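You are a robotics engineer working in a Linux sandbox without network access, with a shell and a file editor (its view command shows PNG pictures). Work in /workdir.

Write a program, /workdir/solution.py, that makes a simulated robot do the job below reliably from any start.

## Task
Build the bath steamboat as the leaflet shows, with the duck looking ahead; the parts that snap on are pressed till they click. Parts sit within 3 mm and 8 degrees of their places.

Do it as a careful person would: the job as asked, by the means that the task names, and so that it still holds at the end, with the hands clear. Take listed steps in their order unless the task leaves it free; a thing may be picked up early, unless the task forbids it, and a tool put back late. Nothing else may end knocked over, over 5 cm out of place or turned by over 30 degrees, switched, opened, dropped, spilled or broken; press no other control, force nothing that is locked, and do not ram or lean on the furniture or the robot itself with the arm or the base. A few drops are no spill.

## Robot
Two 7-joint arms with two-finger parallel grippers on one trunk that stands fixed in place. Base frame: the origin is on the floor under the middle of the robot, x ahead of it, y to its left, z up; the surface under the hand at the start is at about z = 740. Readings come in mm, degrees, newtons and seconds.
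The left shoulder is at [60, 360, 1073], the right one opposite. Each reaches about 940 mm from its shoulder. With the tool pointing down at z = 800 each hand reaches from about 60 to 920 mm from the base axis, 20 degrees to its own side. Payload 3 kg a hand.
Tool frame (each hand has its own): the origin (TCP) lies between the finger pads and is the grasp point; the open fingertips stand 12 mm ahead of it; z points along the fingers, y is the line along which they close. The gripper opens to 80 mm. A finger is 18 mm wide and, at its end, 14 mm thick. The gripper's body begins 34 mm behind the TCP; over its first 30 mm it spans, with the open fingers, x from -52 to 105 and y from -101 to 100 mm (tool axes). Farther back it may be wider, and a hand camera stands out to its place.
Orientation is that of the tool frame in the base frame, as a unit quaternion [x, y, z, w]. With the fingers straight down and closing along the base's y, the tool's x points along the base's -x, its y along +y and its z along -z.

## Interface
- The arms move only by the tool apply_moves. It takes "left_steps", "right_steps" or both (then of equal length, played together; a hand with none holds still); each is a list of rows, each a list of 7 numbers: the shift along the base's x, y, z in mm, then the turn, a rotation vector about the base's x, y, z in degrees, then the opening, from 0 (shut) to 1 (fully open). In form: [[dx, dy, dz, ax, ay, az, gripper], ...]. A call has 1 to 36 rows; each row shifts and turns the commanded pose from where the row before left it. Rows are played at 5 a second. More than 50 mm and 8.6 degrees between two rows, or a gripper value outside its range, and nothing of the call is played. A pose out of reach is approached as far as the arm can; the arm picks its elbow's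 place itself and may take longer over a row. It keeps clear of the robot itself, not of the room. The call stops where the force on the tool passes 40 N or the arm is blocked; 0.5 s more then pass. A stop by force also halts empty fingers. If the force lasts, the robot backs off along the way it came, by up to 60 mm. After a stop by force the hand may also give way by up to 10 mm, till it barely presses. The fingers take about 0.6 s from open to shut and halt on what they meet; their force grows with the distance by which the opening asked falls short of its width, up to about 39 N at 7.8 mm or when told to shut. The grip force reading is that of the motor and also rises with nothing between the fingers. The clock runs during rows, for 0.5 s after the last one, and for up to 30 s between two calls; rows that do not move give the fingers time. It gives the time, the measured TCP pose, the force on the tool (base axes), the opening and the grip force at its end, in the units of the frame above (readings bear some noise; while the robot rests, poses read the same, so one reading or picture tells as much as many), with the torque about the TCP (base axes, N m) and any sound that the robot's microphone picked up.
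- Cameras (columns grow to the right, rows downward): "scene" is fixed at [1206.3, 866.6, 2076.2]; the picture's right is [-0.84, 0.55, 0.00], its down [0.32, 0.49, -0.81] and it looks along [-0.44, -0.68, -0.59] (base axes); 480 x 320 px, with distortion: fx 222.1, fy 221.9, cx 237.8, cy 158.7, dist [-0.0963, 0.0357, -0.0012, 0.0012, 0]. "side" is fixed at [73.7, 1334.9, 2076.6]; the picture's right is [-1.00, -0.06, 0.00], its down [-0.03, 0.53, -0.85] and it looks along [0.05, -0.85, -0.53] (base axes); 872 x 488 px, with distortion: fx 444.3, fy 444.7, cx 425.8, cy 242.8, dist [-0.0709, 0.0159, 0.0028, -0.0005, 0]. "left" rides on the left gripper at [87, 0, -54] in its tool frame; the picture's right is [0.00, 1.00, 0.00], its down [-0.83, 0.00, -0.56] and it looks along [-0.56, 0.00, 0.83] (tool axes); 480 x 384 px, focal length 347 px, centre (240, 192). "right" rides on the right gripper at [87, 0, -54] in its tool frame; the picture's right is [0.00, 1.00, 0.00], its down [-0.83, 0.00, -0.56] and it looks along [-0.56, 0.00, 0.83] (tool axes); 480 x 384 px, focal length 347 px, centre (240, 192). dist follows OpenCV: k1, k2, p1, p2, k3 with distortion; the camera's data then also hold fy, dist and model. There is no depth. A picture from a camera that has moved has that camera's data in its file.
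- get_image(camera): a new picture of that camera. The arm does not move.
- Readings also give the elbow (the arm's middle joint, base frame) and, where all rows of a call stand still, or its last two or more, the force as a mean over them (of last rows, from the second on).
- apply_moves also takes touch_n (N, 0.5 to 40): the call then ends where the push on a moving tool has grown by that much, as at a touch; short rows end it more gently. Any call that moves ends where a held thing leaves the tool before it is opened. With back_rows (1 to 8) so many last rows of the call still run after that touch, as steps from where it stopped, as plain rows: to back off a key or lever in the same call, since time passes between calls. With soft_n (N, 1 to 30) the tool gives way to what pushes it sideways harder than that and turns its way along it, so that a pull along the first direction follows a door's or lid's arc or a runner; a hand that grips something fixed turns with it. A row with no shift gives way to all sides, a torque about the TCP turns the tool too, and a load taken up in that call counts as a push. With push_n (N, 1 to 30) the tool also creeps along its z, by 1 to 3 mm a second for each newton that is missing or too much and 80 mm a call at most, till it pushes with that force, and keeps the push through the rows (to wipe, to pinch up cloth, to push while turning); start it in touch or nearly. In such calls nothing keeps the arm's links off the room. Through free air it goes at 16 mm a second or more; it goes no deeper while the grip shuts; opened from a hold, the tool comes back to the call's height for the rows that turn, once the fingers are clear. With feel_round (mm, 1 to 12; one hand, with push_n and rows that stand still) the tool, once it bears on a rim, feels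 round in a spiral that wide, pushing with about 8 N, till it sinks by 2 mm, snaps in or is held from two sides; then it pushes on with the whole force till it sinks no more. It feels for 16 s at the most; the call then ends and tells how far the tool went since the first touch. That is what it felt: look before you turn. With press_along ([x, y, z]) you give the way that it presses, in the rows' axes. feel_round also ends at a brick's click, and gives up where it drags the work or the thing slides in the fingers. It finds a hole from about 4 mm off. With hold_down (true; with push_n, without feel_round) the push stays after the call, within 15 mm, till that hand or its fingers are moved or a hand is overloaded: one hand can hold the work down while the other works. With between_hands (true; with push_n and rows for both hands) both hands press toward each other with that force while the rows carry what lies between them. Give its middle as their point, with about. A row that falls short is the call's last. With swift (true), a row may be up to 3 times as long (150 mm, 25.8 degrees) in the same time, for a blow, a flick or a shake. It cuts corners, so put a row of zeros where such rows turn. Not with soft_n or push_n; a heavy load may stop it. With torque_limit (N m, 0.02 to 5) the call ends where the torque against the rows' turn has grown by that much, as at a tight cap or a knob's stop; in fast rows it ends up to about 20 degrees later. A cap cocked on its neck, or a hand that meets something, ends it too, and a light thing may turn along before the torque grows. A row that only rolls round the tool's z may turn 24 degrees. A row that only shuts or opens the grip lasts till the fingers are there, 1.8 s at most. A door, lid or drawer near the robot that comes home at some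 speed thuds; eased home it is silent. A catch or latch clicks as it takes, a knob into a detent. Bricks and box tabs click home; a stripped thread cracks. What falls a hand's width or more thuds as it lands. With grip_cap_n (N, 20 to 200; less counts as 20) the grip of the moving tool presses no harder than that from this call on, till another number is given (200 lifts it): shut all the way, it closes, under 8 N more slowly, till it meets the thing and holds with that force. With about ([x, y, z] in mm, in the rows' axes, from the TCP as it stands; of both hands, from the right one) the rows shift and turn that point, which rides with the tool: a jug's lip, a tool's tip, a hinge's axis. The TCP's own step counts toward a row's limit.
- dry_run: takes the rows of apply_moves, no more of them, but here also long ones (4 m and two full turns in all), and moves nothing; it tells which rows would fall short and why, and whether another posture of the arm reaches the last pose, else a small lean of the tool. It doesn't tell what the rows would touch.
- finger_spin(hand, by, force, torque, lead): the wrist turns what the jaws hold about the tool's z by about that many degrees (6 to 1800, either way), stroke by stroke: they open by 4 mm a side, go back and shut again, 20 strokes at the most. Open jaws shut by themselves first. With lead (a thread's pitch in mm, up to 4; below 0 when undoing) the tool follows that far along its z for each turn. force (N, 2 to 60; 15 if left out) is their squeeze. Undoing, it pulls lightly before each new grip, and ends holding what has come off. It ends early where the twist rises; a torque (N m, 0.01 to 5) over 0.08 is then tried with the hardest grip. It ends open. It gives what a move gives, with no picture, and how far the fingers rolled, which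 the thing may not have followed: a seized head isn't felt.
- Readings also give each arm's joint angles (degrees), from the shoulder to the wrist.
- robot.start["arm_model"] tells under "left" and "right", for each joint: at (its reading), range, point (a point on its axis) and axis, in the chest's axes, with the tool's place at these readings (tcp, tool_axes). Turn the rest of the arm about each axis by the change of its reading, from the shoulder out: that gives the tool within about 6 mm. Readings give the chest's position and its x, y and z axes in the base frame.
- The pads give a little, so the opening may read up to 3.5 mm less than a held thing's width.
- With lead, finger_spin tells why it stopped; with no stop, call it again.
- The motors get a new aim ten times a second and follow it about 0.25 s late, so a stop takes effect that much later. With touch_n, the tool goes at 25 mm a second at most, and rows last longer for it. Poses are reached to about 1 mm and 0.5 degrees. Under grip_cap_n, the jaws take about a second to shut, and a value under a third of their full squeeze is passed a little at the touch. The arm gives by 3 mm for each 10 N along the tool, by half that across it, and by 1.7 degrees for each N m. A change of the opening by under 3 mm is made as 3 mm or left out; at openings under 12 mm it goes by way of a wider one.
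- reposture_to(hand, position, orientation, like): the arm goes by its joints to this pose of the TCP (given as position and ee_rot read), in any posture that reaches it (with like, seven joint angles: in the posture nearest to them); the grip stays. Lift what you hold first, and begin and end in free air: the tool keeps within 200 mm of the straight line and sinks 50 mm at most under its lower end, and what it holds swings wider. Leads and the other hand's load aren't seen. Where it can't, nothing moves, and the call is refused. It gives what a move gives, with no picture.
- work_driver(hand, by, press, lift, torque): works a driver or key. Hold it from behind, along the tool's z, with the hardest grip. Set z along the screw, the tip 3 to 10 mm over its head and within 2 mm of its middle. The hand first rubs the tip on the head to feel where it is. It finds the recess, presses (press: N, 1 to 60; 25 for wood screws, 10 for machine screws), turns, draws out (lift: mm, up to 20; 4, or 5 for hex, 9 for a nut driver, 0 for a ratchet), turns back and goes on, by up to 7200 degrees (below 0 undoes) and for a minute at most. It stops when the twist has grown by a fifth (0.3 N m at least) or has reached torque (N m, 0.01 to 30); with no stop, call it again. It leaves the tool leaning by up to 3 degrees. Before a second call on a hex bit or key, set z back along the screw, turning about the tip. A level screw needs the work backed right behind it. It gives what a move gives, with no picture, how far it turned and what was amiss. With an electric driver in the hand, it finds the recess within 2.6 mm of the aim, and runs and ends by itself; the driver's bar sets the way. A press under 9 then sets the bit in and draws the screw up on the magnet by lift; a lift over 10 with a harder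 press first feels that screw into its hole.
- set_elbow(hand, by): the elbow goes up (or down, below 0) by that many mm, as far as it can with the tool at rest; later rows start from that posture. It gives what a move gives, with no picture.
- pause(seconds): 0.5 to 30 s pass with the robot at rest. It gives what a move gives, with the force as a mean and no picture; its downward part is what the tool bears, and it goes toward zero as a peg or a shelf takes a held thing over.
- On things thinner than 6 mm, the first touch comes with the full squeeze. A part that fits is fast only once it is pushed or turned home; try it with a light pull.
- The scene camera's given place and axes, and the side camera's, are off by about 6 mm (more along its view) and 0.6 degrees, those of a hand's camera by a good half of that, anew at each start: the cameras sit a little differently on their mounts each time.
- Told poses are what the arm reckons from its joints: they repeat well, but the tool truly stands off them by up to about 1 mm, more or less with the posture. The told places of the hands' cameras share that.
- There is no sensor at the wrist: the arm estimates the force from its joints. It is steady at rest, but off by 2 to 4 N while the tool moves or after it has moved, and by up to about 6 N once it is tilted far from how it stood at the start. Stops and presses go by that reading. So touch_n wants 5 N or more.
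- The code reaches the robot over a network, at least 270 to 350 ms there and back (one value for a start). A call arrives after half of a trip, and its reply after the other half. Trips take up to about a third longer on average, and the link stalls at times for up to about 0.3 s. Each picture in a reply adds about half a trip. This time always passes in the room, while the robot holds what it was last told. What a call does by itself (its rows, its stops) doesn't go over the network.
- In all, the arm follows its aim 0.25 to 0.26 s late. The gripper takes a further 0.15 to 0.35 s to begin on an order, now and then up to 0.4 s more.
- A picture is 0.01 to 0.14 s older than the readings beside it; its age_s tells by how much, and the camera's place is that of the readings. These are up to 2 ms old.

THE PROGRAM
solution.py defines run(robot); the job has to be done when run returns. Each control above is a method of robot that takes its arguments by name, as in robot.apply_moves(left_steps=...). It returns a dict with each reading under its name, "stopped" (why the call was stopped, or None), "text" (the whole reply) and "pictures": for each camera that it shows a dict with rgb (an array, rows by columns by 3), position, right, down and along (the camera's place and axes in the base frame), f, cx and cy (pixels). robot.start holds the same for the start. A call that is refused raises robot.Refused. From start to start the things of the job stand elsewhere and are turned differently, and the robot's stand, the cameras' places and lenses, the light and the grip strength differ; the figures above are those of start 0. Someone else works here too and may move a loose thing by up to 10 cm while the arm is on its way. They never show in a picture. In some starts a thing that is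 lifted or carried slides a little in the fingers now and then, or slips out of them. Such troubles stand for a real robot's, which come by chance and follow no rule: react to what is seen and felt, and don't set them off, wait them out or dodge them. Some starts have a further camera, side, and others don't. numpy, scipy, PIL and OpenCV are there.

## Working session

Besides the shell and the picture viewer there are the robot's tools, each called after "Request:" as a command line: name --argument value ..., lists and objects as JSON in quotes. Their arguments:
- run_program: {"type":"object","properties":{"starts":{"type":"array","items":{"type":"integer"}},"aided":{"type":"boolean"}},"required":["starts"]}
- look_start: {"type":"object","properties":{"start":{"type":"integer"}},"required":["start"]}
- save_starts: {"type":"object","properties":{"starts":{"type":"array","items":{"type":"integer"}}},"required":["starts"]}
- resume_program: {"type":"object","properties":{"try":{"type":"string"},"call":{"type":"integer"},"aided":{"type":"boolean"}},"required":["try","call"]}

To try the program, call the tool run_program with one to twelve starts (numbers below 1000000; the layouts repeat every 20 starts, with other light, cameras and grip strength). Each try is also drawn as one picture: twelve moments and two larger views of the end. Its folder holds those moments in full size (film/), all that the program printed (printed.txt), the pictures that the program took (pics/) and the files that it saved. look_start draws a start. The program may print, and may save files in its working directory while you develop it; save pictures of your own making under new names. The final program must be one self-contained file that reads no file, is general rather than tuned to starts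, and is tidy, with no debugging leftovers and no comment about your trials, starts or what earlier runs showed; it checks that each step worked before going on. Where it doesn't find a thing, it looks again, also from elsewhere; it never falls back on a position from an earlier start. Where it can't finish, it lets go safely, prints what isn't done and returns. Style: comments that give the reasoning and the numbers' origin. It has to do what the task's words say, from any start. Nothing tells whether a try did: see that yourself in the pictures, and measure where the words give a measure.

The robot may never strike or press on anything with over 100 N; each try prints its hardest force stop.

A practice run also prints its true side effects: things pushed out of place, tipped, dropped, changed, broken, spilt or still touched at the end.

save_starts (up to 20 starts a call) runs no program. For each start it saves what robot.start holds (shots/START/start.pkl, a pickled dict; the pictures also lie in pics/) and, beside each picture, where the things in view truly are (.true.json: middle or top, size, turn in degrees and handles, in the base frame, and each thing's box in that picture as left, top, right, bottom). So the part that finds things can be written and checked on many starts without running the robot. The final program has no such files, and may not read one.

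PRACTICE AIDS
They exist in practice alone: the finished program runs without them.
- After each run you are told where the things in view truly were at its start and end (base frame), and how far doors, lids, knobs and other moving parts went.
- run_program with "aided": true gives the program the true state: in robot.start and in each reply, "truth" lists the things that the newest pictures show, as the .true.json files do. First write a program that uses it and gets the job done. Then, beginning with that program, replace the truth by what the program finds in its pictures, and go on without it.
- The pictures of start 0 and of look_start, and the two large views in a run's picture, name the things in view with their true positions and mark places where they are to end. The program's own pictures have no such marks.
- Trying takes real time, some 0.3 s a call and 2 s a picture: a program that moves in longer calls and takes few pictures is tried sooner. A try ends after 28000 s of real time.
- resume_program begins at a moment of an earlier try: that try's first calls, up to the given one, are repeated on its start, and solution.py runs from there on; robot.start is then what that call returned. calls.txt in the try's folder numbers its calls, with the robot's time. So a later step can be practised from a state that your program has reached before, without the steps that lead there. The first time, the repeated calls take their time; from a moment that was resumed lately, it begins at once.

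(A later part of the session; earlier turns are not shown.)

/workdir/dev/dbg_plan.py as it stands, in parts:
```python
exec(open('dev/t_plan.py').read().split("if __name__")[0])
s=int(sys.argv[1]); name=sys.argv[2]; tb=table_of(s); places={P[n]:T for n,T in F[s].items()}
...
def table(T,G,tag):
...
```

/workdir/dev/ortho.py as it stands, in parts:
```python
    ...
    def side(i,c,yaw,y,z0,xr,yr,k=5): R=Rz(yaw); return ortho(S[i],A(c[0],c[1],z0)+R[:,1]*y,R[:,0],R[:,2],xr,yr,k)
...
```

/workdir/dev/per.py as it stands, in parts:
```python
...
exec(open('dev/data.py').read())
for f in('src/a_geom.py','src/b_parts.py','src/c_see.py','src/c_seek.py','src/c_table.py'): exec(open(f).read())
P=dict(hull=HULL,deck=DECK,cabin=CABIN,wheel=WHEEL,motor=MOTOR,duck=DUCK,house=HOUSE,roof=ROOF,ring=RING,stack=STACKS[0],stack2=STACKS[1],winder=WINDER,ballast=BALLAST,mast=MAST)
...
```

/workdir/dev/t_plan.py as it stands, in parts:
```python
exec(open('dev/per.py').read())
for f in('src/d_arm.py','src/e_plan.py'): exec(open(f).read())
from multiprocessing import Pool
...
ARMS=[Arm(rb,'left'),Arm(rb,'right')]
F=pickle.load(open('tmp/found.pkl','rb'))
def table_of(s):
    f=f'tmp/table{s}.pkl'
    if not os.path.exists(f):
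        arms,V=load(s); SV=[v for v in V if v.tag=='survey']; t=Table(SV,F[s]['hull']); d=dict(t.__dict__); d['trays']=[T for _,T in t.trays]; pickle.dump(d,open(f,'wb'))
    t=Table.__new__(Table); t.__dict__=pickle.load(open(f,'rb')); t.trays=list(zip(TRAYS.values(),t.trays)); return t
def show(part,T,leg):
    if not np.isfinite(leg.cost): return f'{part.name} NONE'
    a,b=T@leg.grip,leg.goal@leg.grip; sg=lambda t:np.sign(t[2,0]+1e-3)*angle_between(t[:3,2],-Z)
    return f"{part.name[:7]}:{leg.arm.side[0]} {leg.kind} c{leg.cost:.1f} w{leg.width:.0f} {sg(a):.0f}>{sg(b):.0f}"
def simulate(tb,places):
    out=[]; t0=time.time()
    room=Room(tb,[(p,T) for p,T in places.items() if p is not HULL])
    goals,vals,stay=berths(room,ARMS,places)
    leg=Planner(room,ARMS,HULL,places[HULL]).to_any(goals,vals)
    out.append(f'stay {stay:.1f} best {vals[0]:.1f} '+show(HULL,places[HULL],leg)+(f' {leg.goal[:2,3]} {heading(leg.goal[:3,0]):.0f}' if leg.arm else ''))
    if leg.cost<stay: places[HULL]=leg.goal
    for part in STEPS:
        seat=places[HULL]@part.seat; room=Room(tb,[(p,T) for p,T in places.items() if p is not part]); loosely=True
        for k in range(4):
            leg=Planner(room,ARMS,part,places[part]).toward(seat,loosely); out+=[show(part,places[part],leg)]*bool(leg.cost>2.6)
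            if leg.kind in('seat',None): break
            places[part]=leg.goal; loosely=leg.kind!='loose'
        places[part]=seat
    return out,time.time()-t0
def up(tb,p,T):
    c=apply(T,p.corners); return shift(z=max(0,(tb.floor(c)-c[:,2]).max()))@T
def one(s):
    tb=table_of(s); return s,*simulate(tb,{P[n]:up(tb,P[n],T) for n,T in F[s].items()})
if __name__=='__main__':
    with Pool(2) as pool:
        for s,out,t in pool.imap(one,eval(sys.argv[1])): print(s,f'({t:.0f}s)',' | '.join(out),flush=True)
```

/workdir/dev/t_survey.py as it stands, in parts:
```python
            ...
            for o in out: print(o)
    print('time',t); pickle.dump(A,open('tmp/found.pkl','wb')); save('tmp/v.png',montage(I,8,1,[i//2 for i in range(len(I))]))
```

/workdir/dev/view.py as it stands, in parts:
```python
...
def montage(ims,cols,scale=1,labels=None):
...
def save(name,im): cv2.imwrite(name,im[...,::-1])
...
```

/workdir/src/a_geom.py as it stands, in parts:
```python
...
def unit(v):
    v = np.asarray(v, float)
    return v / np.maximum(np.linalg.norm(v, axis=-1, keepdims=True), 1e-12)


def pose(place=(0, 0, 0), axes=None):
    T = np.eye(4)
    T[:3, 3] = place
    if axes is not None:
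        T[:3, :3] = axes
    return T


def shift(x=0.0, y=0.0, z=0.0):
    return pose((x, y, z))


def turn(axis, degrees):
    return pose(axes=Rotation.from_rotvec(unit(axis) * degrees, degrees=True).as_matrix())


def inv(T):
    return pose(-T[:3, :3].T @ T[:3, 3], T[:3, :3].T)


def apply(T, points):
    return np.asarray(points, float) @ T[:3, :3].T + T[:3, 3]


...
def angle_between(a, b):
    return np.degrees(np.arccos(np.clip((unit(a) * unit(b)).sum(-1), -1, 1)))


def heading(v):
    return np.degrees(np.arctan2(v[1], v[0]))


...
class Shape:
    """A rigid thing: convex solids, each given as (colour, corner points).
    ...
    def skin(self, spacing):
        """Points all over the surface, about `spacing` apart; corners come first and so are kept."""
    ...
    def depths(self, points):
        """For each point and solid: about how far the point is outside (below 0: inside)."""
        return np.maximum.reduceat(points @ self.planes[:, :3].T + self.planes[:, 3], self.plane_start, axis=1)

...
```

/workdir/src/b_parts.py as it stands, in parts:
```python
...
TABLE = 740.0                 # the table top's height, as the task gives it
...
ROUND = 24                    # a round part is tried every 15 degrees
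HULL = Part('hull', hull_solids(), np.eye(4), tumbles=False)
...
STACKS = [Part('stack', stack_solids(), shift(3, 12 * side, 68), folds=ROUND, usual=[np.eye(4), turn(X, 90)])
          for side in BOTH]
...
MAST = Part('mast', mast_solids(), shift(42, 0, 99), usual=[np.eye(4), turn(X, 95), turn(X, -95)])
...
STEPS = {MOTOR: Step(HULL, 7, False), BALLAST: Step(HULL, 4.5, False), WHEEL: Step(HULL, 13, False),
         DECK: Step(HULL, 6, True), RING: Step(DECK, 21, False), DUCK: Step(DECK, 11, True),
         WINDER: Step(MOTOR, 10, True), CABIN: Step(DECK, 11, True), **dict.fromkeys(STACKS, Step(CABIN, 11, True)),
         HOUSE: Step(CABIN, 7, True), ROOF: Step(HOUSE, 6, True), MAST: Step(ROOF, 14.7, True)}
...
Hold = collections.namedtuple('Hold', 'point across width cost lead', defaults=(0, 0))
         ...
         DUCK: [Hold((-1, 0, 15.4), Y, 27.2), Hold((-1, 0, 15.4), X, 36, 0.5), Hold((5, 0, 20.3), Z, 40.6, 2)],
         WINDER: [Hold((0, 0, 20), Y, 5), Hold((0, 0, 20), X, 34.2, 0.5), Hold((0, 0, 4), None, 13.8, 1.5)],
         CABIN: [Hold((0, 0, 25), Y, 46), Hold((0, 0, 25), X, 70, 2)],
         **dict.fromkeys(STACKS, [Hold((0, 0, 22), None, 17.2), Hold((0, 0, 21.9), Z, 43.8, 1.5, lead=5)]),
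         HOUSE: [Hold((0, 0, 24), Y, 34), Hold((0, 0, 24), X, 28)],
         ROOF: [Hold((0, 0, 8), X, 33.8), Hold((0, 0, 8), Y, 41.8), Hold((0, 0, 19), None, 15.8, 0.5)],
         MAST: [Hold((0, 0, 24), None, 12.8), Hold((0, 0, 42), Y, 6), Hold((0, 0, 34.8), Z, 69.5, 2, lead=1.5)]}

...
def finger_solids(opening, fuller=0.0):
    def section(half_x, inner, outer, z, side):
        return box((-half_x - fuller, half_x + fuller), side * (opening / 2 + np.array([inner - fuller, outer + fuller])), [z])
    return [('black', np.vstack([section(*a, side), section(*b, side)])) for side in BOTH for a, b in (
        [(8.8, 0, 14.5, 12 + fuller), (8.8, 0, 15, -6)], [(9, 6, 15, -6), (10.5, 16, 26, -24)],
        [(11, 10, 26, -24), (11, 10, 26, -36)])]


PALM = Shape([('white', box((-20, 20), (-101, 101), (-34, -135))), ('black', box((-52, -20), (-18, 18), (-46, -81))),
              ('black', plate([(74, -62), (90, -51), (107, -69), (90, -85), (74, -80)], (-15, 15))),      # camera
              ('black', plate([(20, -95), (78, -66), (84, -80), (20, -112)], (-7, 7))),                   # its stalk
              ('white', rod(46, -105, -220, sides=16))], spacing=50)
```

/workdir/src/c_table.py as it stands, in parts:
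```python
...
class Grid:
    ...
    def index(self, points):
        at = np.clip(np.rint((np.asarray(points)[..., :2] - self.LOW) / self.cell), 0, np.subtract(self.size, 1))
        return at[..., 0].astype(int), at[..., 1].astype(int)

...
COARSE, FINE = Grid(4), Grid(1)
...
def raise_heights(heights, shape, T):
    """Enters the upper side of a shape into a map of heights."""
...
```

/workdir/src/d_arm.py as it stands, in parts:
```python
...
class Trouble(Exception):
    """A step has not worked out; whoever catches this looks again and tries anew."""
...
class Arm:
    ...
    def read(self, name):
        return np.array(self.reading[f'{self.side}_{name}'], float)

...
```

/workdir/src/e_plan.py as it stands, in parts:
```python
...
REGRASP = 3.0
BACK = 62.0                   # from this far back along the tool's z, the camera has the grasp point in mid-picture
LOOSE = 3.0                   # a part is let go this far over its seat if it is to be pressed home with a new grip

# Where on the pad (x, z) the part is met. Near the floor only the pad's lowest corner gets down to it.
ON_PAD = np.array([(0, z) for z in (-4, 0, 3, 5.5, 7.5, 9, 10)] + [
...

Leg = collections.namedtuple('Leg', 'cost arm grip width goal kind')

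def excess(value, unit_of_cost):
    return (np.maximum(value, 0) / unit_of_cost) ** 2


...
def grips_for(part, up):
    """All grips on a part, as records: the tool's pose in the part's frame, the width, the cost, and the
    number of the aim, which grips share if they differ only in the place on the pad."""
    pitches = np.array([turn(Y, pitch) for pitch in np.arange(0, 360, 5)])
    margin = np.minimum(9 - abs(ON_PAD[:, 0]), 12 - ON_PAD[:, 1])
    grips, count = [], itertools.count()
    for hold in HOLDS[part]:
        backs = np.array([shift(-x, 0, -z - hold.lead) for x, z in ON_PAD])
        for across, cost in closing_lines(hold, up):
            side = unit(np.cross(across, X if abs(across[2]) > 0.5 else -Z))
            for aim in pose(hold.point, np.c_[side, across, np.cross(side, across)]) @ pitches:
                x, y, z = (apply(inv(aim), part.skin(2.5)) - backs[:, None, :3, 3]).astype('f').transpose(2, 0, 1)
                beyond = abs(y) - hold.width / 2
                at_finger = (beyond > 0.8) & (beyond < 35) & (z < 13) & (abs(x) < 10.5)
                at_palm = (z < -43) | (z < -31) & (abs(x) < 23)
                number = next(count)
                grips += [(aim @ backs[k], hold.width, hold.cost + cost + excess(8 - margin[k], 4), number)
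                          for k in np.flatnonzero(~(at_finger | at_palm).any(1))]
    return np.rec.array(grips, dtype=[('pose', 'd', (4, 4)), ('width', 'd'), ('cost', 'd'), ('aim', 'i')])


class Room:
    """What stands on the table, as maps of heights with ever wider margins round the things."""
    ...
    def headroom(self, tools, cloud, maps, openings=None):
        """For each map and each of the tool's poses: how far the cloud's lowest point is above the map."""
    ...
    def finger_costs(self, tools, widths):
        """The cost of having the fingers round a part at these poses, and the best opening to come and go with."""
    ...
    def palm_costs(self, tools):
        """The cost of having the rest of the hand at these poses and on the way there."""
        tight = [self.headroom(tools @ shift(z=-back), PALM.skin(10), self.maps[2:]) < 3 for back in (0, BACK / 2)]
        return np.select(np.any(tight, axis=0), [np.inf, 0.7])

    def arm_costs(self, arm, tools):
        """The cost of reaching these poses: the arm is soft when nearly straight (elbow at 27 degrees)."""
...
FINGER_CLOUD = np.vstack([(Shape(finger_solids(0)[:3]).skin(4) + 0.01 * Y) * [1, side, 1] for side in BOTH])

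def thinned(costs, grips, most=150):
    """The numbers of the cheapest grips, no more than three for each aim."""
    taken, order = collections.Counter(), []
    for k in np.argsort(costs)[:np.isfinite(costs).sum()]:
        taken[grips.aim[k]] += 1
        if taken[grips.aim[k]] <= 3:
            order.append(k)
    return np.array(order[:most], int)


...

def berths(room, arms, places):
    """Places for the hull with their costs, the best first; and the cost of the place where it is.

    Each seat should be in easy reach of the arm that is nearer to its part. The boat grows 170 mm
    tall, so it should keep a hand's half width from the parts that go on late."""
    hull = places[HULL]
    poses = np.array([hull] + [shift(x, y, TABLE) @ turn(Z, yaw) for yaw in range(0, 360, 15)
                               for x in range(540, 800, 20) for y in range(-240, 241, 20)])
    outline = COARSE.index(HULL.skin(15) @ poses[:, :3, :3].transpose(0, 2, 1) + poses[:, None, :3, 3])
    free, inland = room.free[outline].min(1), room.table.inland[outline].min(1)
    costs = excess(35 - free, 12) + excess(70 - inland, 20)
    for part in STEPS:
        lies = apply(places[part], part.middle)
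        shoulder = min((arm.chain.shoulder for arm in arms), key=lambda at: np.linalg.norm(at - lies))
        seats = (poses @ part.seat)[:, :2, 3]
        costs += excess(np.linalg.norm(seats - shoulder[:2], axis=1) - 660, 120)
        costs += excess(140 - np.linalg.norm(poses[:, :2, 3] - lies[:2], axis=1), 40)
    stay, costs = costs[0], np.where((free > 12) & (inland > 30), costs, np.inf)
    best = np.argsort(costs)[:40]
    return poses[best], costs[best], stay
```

Request:
run_program --starts '[0]'

```text
start 0: the program ran to its end; ended at 16 s after 9 calls; force stops 0; side effects: none; picture: runs/011_start0/film.png
truly, at the start (base frame, mm): boat hull middle [740.0, -13.0, 760.0], turned 79.0 degrees; ballast bar middle [710.0, 370.0, 752.0], turned -90.0 degrees; clockwork motor middle [710.0, 285.0, 767.0], turned -90.0 degrees; paddle wheel middle [780.0, 374.0, 770.0], turned -90.0 degrees; flag mast middle [854.0, -368.0, 750.0], turned 14.0 degrees; life ring middle [740.0, -267.0, 749.0], turned 9.0 degrees; wing winder middle [598.0, 97.0, 746.0], turned -55.0 degrees; boat deck middle [637.0, 302.0, 759.0], turned -90.0 degrees; boat cabin middle [790.0, 227.0, 764.0], turned -76.0 degrees; smokestack middle [846.0, -130.0, 749.0], turned -148.0 degrees; smokestack middle [838.0, -204.0, 753.0], turned -6.0 degrees; wheelhouse middle [554.0, -249.0, 754.0], turned 16.0 degrees; wheelhouse roof middle [752.0, -348.0, 756.0], turned 127.0 degrees; duck captain middle [679.0, -297.0, 756.0], turned -46.0 degrees; boat tray middle [715.0, -285.0, 749.0], turned -90.0 degrees; boat fittings tray middle [715.0, 305.0, 746.0], turned -90.0 degrees
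truly, at the end (base frame, mm): boat hull middle [740.0, -13.0, 760.0], turned 79.0 degrees; ballast bar middle [710.0, 370.0, 752.0], turned -90.0 degrees; clockwork motor middle [710.0, 285.0, 767.0], turned -90.0 degrees; paddle wheel middle [780.0, 374.0, 770.0], turned -90.0 degrees; wing winder middle [598.0, 97.0, 746.0], turned -55.0 degrees; boat deck middle [637.0, 302.0, 759.0], turned -90.0 degrees; boat cabin middle [790.0, 227.0, 764.0], turned -76.0 degrees; smokestack middle [846.0, -130.0, 749.0], turned -148.0 degrees; smokestack middle [838.0, -204.0, 753.0], turned -6.0 degrees; wheelhouse middle [554.0, -249.0, 754.0], turned 16.0 degrees; duck captain middle [679.0, -297.0, 756.0], turned -46.0 degrees; boat fittings tray middle [715.0, 305.0, 746.0], turned -90.0 degrees; steamboat leaflet middle [995.0, -13.0, 873.0], turned -91.0 degrees; boat tray middle [715.0, -285.0, 749.0], turned -90.0 degrees
right [0.] [ -5. -14.  -0. 143.  -0.  52.  -5.] [ -1. -14.  -5. 143.  -1.  52.  -4.] [0.6 0.2] None
[0.  0.2 1. ]
left [0.] [ -9.  40.  31. 103.  52.  39.  62.] [  7.  36.  12. 102.  65.  47.  57.] [0.3 0.2] None
right [0.1] [ -4.  37.  30. 100.  53.  40. -21.] [  9.  34.  15. 100.  62.  45. -25.] [0.7 0.3] None
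{'stopped': None, 'text': 'every row is in reach', 'every row is in reach': ''}
30 None [-0.6 -0.4  0.3 -0.  -0.3  0. ] [ 0.3 -1.3 -1.3] [-0.2 -0.2 -0.1 -0.1 -0.1 -0.1] [0.2 0.9 0.4] ["right joints allow a turn about the tool's z of: [140.0, -250.0]"]
15 stopped in row 2 (right hand): the force on the tool changed by as much as was asked (hand on the other arm); the commanded pose now lies on the row's line, as far along as the tool got [ 0.1 -7.4  6.6  0.5  0.1  0.1] [ 2.  -1.1  0.7] [-0.2 -0.2 -0.1 -0.1 -0.1 -0.1] [0.2 0.9 0.4] ["right joints allow a turn about the tool's z of: [140.0, -250.0]", "stopped in row 2 (right hand): the force on the tool changed by as much as was asked (hand on the other arm); the commanded pose now lies on the row's line, as far along as the tool got"]
{'stopped': None, 'text': 'right hand would fall short: row 1, 2 (row 1: the arm is stretched; short by 247.0 mm and 0.0 degrees; no clear posture reaches the last pose from here)', 'right hand would fall short': 'row 1, 2 (row 1: the arm is stretched; short by 247.0 mm and 0.0 degrees; no clear posture reaches the last pose from here)'}
```

```bash
cd /workdir && python3 - <<'E'
p='src/e_plan.py'; s=open(p).read()
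s=s.replace("LOOSE = 3.0                   # a part is let go this far over its seat if it is to be pressed home with a new grip\n","")
s=s.replace("Leg = collections.namedtuple('Leg', 'cost arm grip width goal kind')","""GRIP = [('pose', 'd', (4, 4)), ('width', 'd'), ('cost', 'd'), ('aim', 'i')]
# kind 'home' or 'table': the goal is the part's pose. Kind 'hand': the goal is the other hand's grip.
Leg = collections.namedtuple('Leg', 'cost arm grip kind goal', defaults=[None] * 4)""")
s=s.replace("dtype=[('pose', 'd', (4, 4)), ('width', 'd'), ('cost', 'd'), ('aim', 'i')])","dtype=GRIP)")
s=s.replace("np.arange(0, 360, 5)])","np.arange(0, 360, 7.5)])")
a=s.index("def thinned"); b=s.index("def berths")
s=s[:a]+'''def thinned(costs, grips, most, each=3):
    """The numbers of the cheapest grips, no more than `each` for one aim."""
    taken, order = collections.Counter(), []
    for k in np.argsort(costs)[:np.isfinite(costs).sum()]:
        taken[grips.aim[k]] += 1
        if taken[grips.aim[k]] <= each:
            order.append(k)
    return np.array(order[:most], int)


def laid(part, rest, spot, yaw):
    """The pose of a part that is 1 mm short of lying on this spot."""
    T = turn(Z, yaw) @ rest @ shift(*-part.middle)
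    return shift(*spot) @ shift(z=1 - apply(T, part.corners)[:, 2].min()) @ T


@functools.lru_cache(None)
def swept_fingers(width):
    """The room that the fingers need to open from a grip and draw back."""
    inner = np.array([[1, 0, 1]])
    return Shape([(colour, np.vstack([points, points * inner + np.sign(points * Y) * width / 2]))
                  for colour, points in finger_solids(width + 2 * HAND_GAP)], spacing=100)


def clash_costs(givers, takers):
    """For each pair of grips on one part: the cost of having both hands there at once."""
    costs = np.full((len(takers), len(givers)), np.inf)
    palm = PALM.skin(14)[PALM.skin(14)[:, 2] > -140]
    for k, giver in enumerate(givers):
        for j, place in enumerate(inv(giver.pose) @ takers.pose):
            if place[2, 2] < 0.2:                     # the hands come from well apart
                own, tips = swept_fingers(giver.width), apply(place, swept_fingers(takers.width[j]).skin(4))
                fine = own.depths(tips).min()
                if fine > 2:
                    body = apply(place, palm)
                    rough = min(PALM.depths(np.vstack([tips, body])).min(), own.depths(body).min())
                    costs[j, k] = excess(6 - fine, 3) + excess(20 - rough, 9) if rough > 7 else np.inf
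    return costs


class Planner:
    """Finds the legs by which a part gets to one of the goals, which have the given costs."""

    def __init__(self, room, arms, part, T, goals, goal_costs=0.0):
        self.room, self.arms, self.part, self.start = room, arms, part, T
        self.goals, self.goal_costs = np.array(goals), np.reshape(goal_costs, (-1, 1))
        self.grips = grips_for(part, T[2, :3])

    def first_leg(self, failed=()):
        """The best way to go on from where the part lies. `failed` lists legs that did not work."""
        costs = self.room.costs(self.arms, self.start[None], self.grips)[:, 0] + self.grips.cost
        for leg in failed:
            alike = (self.grips.pose[:, :3, :3] * leg.grip.pose[:3, :3]).sum((1, 2)) > 2.9
            costs[self.arms.index(leg.arm), alike] += REGRASP / 2
        some = thinned(costs.min(0), self.grips, 250)
        return self.best(self.grips[some], costs[:, some])

    def held_leg(self, arm, grip):
        """The best way to go on for an arm that holds the part."""
        return self.best(np.rec.array([grip], dtype=GRIP), np.array([[0 if a is arm else np.inf] for a in self.arms]))

    def best(self, grips, so_far):
        ways = [(0, 'home', self.homing), (REGRASP, 'hand', self.handing)]
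        ways += [(REGRASP * (1.3 if k < self.part.usual else 3), 'table', functools.partial(self.laying, rest))
                 for k, rest in enumerate(self.part.rests) if self.part is not MAST or abs(rest[2, 2]) < 0.5]
        leg = Leg(np.inf)
        for toll, kind, way in ways:
            # What is left to do after a regrasp costs about 1 at the least.
            some = so_far.min(0) + toll + bool(toll) * (REGRASP if kind == 'table' and leg.kind == 'hand' else 1) < leg.cost
            if some.any():
                goals, costs = way(grips[some])
                costs = costs + so_far[:, None, some] + toll
                if costs.min(initial=np.inf) < leg.cost:
                    arm, goal, grip = np.unravel_index(costs.argmin(), costs.shape)
                    leg = Leg(costs.min(), self.arms[arm], grips[some][grip], kind, goals[goal])
        return leg

    # Each of the three ways gives its goals, and the costs to the end for each arm, goal and grip.

    def homing(self, grips):
        # A leaning hand swerves when it presses, since the arm is softer along the tool than across it.
        lean = angle_between(np.einsum('pij,gj->pgi', self.goals[:, :3, :3], grips.pose[:, :3, 2]), -Z)
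        presses = self.part in STEPS and STEPS[self.part].snaps
        costs = self.room.costs(self.arms, self.goals, grips)
        return self.goals, costs + self.goal_costs + excess(lean, 12 if presses else 25)

    @functools.cached_property
    def takers(self):
        """Good grips for the last leg, and their costs for each arm."""
        grips = self.grips[angle_between(self.grips.pose[:, :3, 2] @ self.goals[0, :3, :3].T, -Z) < 10]
        costs = self.homing(grips)[1].min(1) + grips.cost if len(self.goals) < ROUND else np.tile(grips.cost, (2, 1))
        some = thinned(costs.min(0) + angle_between(grips.pose[:, :3, 2], -Z) / 20, grips, 100, each=2)
        return grips[some], costs[:, some]

    def handing(self, grips):
        takers, costs = self.takers
        return takers, clash_costs(grips, takers) + costs[::-1, :, None]

    @functools.lru_cache(8)
    def places(self, rest):
        """Poses in which the part can be put down with this side up, and the costs from there on."""
        shoulder = min((arm.chain.shoulder for arm in self.arms), key=lambda at: np.linalg.norm(at - self.start[:3, 3]))
        places = np.array([laid(self.part, np.array(rest), spot, yaw)
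                           for spot in self.room.spots(shoulder) for yaw in range(0, 360, 30)]).reshape(-1, 4, 4)
        lying = shift(z=-1) @ places
        sample_ = self.room.costs(self.arms, lying[:12:4], self.grips).min((0, 1), initial=np.inf)
        grips = self.grips[thinned(sample_ + self.grips.cost, self.grips, 80, each=2)]
        onward = self.homing(grips)[1].min(1)
        if onward.min(initial=np.inf) > REGRASP:
            onward = np.minimum(onward, REGRASP + self.handing(grips)[1].min(1, initial=np.inf))
        costs = self.room.costs(self.arms, lying, grips) + (onward + grips.cost)[:, None]
        return places, costs.min((0, 2), initial=np.inf)

    def laying(self, rest, grips):
        places, onward = self.places(tuple(map(tuple, rest)))
        return places, self.room.costs(self.arms, places, grips) + onward[:, None]

    def meeting(self, giver, giving, taking):
        """Where and how to hold the part out to the other hand: both hands lean apart like a V,
        low over a clear piece of table, so that a part that slips has not far to fall."""
        taker = self.arms[self.arms[0] is giver]
        up, apart = unit(-giving[:3, 2] - taking[:3, 2]), unit(taking[:3, 2] - giving[:3, 2])
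        apart *= np.sign(giver.chain.shoulder[1])
        level = inv(pose((giving[:3, 3] + taking[:3, 3]) / 2, np.c_[np.cross(apart, up), apart, up]))
        turns = np.array([turn(Z, yaw) @ turn(Y, lean) @ turn(X, bias) @ level
                          for yaw in (-40, -20, 0, 20, 40) for lean in (0, -25) for bias in (-15, 0, 15)])
        spots = np.array(list(itertools.product(range(600, 800, 60), range(-240, 241, 60), TABLE + np.array([80, 120, 170]))))
        at = COARSE.index(spots)
        safety = excess(120 - self.room.table.inland[at], 25) + excess(50 - self.room.free[at], 50) + (spots[:, 2] - TABLE) / 80
        poses = np.array([shift(*spot) @ turns for spot in spots]).reshape(-1, 4, 4)
        costs = np.repeat(safety, len(turns))
        for arm, grip in ((giver, giving), (taker, taking)):
            for back in (0, BACK + 40):
                ok = np.isfinite(costs)
                tools = poses[ok] @ grip @ shift(z=-back)
                costs[ok] += self.room.arm_costs(arm, tools) / 2
                low = self.room.headroom(tools, np.vstack([PALM.skin(20), FINGER_CLOUD[::4]]), self.room.maps[3:])[0]
                costs[ok] += np.where(low > 15, excess(35 - low, 25), np.inf)
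        if np.isinf(costs.min()):
            raise Trouble('there is no room to hand the part over')
        return poses[costs.argmin()], costs.min()


'''+s[b:]
s=s.replace("# Where on the pad","HAND_GAP = 5.0                # between an open finger and a part that is handed over\n\n# Where on the pad",1).replace("mid-picture\n\nHAND_GAP","mid-picture\nHAND_GAP")
open(p,'w').write(s)
p='src/b_parts.py'; s=open(p).read()
s=s.replace("**dict.fromkeys(STACKS, [Hold((0, 0, 22), None, 17.2), Hold((0, 0, 21.9), Z, 43.8, 1.5, lead=5)]),","**dict.fromkeys(STACKS, [Hold((0, 0, 10), None, 17.2, 0.2), Hold((0, 0, 33), None, 17.6),\n                                  Hold((0, 0, 21.9), Z, 43.8, 1, lead=5)]),")
s=s.replace("Hold((0, 0, 4), None, 13.8, 1.5)]","Hold((0, 0, 4), None, 13.8, 0.5)]").replace("Hold((0, 0, 20), X, 34.2, 0.5)","Hold((0, 0, 20), X, 34.2, 1)")
s=s.replace("Hold((0, 0, 24), None, 12.8)","Hold((0, 0, 21), None, 12.8)").replace("Hold((0, 0, 42), Y, 6)","Hold((0, 0, 44), Y, 6)")
open(p,'w').write(s)
p='dev/t_plan.py'; s=open(p).read()
a=s.index("def show"); b=s.index("def up(")
s=s[:a]+'''sg=lambda t:np.sign(t[2,0]+1e-3)*angle_between(t[:3,2],-Z)
def show(part,T,leg):
    if not np.isfinite(leg.cost): return f'{part.name} NONE'
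    return f"{part.name[:7]}:{leg.arm.side[0]} {leg.kind} c{leg.cost:.1f} w{leg.grip.width:.0f} {sg(T@leg.grip.pose):.0f}"
def simulate(tb,places,only=None):
    out=[]; t0=time.time()
    room=Room(tb,[(p,T) for p,T in places.items() if p is not HULL])
    goals,vals,stay=berths(room,ARMS,places)
    leg=Planner(room,ARMS,HULL,places[HULL],goals,vals).first_leg()
    out.append(f'stay {stay:.1f} c{leg.cost:.1f}'+(f' {leg.goal[:2,3]} {heading(leg.goal[:3,0]):.0f}' if leg.arm else ''))
    if leg.cost<stay: places[HULL]=leg.goal
    for part in STEPS:
        seat=places[HULL]@part.seat; room=Room(tb,[(p,T) for p,T in places.items() if p is not part])
        for k in range(4*(only is None or part in only)):
            pl=Planner(room,ARMS,part,places[part],seat@part.twins); leg=pl.first_leg(); o=show(part,places[part],leg)
            if leg.kind=='hand':
                W,c=pl.meeting(leg.arm,leg.grip.pose,leg.goal.pose); l2=pl.held_leg(ARMS[ARMS[0] is leg.arm],leg.goal)
                o+=f' m{c:.1f}@{W[2,3]-740:.0f} w{leg.goal.width:.0f} {l2.kind}{l2.cost:.1f}'
            out+=[o]*bool(leg.cost>3.9 or leg.kind!='home')
            if leg.kind!='table': break
            places[part]=shift(z=-1)@leg.goal
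        places[part]=seat
    return out,time.time()-t0
'''+s[b:]
open(p,'w').write(s)
E
export OMP_NUM_THREADS=1 OPENBLAS_NUM_THREADS=1; time python3 dev/t_plan.py "range(6)"
```

```text
multiprocessing.pool.RemoteTraceback: 
"""
Traceback (most recent call last):
  File "/workdir/dev/t_plan.py", line 39, in one
    tb=table_of(s); return s,*simulate(tb,{P[n]:up(tb,P[n],T) for n,T in F[s].items()})
                              ~~~~~~~~^^^^^^^^^^^^^^^^^^^^^^^^^^^^^^^^^^^^^^^^^^^^^^^^^
  File "/workdir/dev/t_plan.py", line 29, in simulate
    W,c=pl.meeting(leg.arm,leg.grip.pose,leg.goal.pose); l2=pl.held_leg(ARMS[ARMS[0] is leg.arm],leg.goal)
                                                            ~~~~~~~~~~~^^^^^^^^^^^^^^^^^^^^^^^^^^^^^^^^^^^
  File "<string>", line 208, in held_leg
ValueError: mismatch between the number of fields and the number of arrays
"""

The above exception was the direct cause of the following exception:

Traceback (most recent call last):
  File "/workdir/dev/t_plan.py", line 42, in <module>
    for s,out,t in pool.imap(one,eval(sys.argv[1])): print(s,f'({t:.0f}s)',' | '.join(out),flush=True)
                   ~~~~~~~~~^^^^^^^^^^^^^^^^^^^^^^^
ValueError: mismatch between the number of fields and the number of arrays

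real	0m7.477s
user	0m13.531s
sys	0m0.447s
```

```bash
cd /workdir && sed -i 's/np.rec.array(\[grip\], dtype=GRIP)/np.rec.array([tuple(grip)], dtype=GRIP)/' src/e_plan.py; export OMP_NUM_THREADS=1 OPENBLAS_NUM_THREADS=1; time python3 dev/t_plan.py "range(6)"
```

```text
0 (28s) stay 17.4 c1.1 [640. -20.] -120 | ballast:l table c7.3 w50 0 | duck:r hand c6.3 w36 43 m1.7@115 w27 home0.1 | winder NONE | stack NONE | stack:r table c9.5 w44 -15 | stack:r hand c3.4 w17 0 m1.0@66 w18 home0.1 | mast NONE
1 (47s) stay 7.5 c0.5 [640.  20.] -120 | ballast:l table c7.3 w50 2 | duck:r hand c6.3 w36 -30 m1.9@107 w27 home0.1 | winder:l hand c7.6 w14 16 m1.1@70 w5 home0.0 | cabin:l table c7.1 w70 -22 | stack:r table c9.4 w44 -8 | stack:r hand c3.4 w17 0 m1.0@66 w18 home0.0 | stack:r table c9.5 w44 -15 | stack:r hand c3.4 w17 0 m1.0@66 w18 home0.1 | mast NONE
2 (32s) stay 13.2 c0.1 [620.  20.] -90 | motor:l table c6.1 w38 0 | duck NONE | winder:l hand c8.6 w14 20 m1.0@69 w34 home0.0 | stack:r table c7.3 w18 -30 | stack:r hand c6.1 w17 -15 m1.2@66 w18 home0.1 | mast:r table c12.3 w70 -2 | mast:r hand c4.0 w13 -2 m1.5@56 w6 home0.0
3 (53s) stay 14.2 c0.6 [620.  20.] -90 | ballast:l table c10.2 w20 69 | duck:r hand c8.1 w36 -18 m1.6@108 w27 home0.1 | winder:l table c11.0 w34 2 | winder:l hand c5.0 w14 -1 m1.2@71 w5 home0.0 | stack:r table c8.9 w44 -8 | stack:r hand c3.4 w17 0 m1.0@66 w18 home0.0 | stack:r hand c6.9 w17 15 m1.1@60 w18 home0.1 | mast NONE
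4 (27s) stay 20.0 c3.1 [660. -80.] -90 | ballast:l home c6.7 w20 1 | duck:r table c19.1 w36 33 | duck:r hand c6.5 w36 50 m2.1@169 w27 home1.1 | cabin:l home c4.8 w46 16 | stack NONE | stack:r hand c6.3 w17 -0 m1.6@60 w18 home0.1 | mast:r home c18.8 w13 36
5 (52s) stay 6.7 c1.3 [620. -80.] -90 | ballast:l table c7.3 w50 1 | duck:r hand c6.8 w36 37 m1.5@110 w27 home0.3 | cabin:l table c8.0 w70 -30 | stack:r table c9.9 w44 -22 | stack:r hand c3.4 w17 0 m1.0@66 w18 home0.0 | stack:r table c9.4 w44 -15 | stack:r hand c3.4 w17 0 m1.0@66 w18 home0.1 | mast NONE
real	2m19.696s
user	3m39.263s
sys	0m1.083s
```

```bash
cd /workdir && cat > dev/dbg2.py <<'E'
exec(open('dev/t_plan.py').read().split("if __name__")[0])
def case(s,name):
    tb=table_of(s); places={P[n]:up(tb,P[n],T) for n,T in F[s].items()}
    room=Room(tb,[(p,T) for p,T in places.items() if p is not HULL]); places[HULL]=berths(room,ARMS,places)[0][0]; part=P[name]
    for p in STEPS:
        if p is part: break
        places[p]=places[HULL]@p.seat
    room=Room(tb,[(p,T) for p,T in places.items() if p is not part]); T=places[part]; seat=places[HULL]@part.seat
    G=grips_for(part,T[2,:3]); print('==',s,name,'up',T[2,:3],apply(T,part.middle),'axis',T[:3,2])
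    tools=T@G.pose; ok=(abs(tools[:,2,1])<.35)&(tools[:,2,2]<-.55); tools=tools[ok]; g=G[ok]
    f=room.finger_costs(tools,g.width)[0]+g.cost; pa=room.palm_costs(tools); a=np.min([room.arm_costs(x,tools) for x in ARMS],0)
    for w in np.unique(g.width):
        m=g.width==w; print(' w',w,'n',m.sum(),'f',np.isfinite(f[m]).sum(),'palm',np.isfinite(pa[m]).sum(),'arm',np.isfinite(a[m]).sum(),'f+p',np.isfinite((f+pa)[m]).sum(),'f+a',np.isfinite((f+a)[m]).sum(),'p+a',np.isfinite((pa+a)[m]).sum(),'best %.1f'%(f+pa+a)[m].min())
    c=apply(T,part.middle); i,j=FINE.index(c); h=tb.heights.copy()
    for p,t in places.items(): raise_heights(h,p,t)
    im=np.pad(h,130,mode='edge')[i:i+260,j:j+260][::-1,::-1]; return cv2.applyColorMap(np.uint8(np.clip(np.sqrt(np.clip(im-738,0,None))*24,0,255)),cv2.COLORMAP_TURBO)[...,::-1]
C=[a.split(':') for a in sys.argv[1:]]
save('tmp/v.png',montage([case(int(s),n) for s,n in C],4,1.4,sys.argv[1:]))
E
export OMP_NUM_THREADS=1 OPENBLAS_NUM_THREADS=1; python3 dev/dbg2.py 0:winder 0:stack 0:mast 1:mast 2:duck 3:mast 4:stack 5:mast
```

```text
== 0 winder up [-0.    0.97 -0.23] [597.18  96.73 746.53] axis [-0.8  -0.56 -0.23]
 w 13.8 n 1012 f 348 palm 100 arm 1000 f+p 0 f+a 338 p+a 100 best inf
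 w 34.2 n 690 f 82 palm 0 arm 656 f+p 0 f+a 81 p+a 0 best inf
== 0 stack up [0. 1. 0.] [ 845.3  -129.05  749.05] axis [0.82 0.57 0.  ]
 w 17.2 n 2728 f 0 palm 565 arm 774 f+p 0 f+a 0 p+a 364 best inf
 w 17.6 n 2736 f 680 palm 150 arm 654 f+p 4 f+a 158 p+a 132 best inf
 w 43.8 n 690 f 76 palm 0 arm 98 f+p 0 f+a 48 p+a 0 best inf
== 0 mast up [-0.41  0.91 -0.09] [ 853.4  -366.24  750.07] axis [ 0.2  -0.98 -0.09]
 w 12.8 n 2630 f 0 palm 1320 arm 1136 f+p 0 f+a 0 p+a 538 best inf
 w 69.5 n 1380 f 0 palm 865 arm 459 f+p 0 f+a 0 p+a 341 best inf
== 1 mast up [-0.09  0.99 -0.08] [ 851.92 -391.69  747.65] axis [ 0.16 -0.98 -0.08]
 w 12.8 n 2710 f 0 palm 1273 arm 665 f+p 0 f+a 0 p+a 427 best inf
 w 69.5 n 1380 f 0 palm 768 arm 480 f+p 0 f+a 0 p+a 338 best inf
== 2 duck up [ 0.17  0.93 -0.31] [ 635.29 -441.11  752.7 ] axis [-0.94  0.16 -0.31]
 w 36.0 n 550 f 0 palm 316 arm 468 f+p 0 f+a 0 p+a 299 best inf
 w 40.6 n 644 f 0 palm 390 arm 529 f+p 0 f+a 0 p+a 315 best inf
== 3 mast up [0.43 0.87 0.23] [ 862.46 -331.92  746.75] axis [-0.97  0.07  0.23]
 w 12.8 n 2358 f 476 palm 1215 arm 882 f+p 378 f+a 182 p+a 592 best 1.0
 w 69.5 n 1380 f 332 palm 834 arm 0 f+p 247 f+a 0 p+a 0 best inf
== 4 stack up [ 0.  1. -0.] [ 939.77 -374.47  749.13] axis [-0.9  -0.43 -0.  ]
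 w 17.2 n 2728 f 748 palm 1691 arm 11 f+p 594 f+a 2 p+a 0 best inf
 w 17.6 n 2736 f 730 palm 1730 arm 295 f+p 610 f+a 54 p+a 31 best 6.2
 w 43.8 n 690 f 250 palm 494 arm 0 f+p 209 f+a 0 p+a 0 best inf
== 5 mast up [ 0.1   0.99 -0.08] [ 922.59 -481.06  744.94] axis [-0.56 -0.83 -0.08]
 w 12.8 n 2070 f 302 palm 455 arm 0 f+p 81 f+a 0 p+a 0 best inf
 w 69.5 n 1380 f 224 palm 0 arm 212 f+p 0 f+a 0 p+a 0 best inf
```

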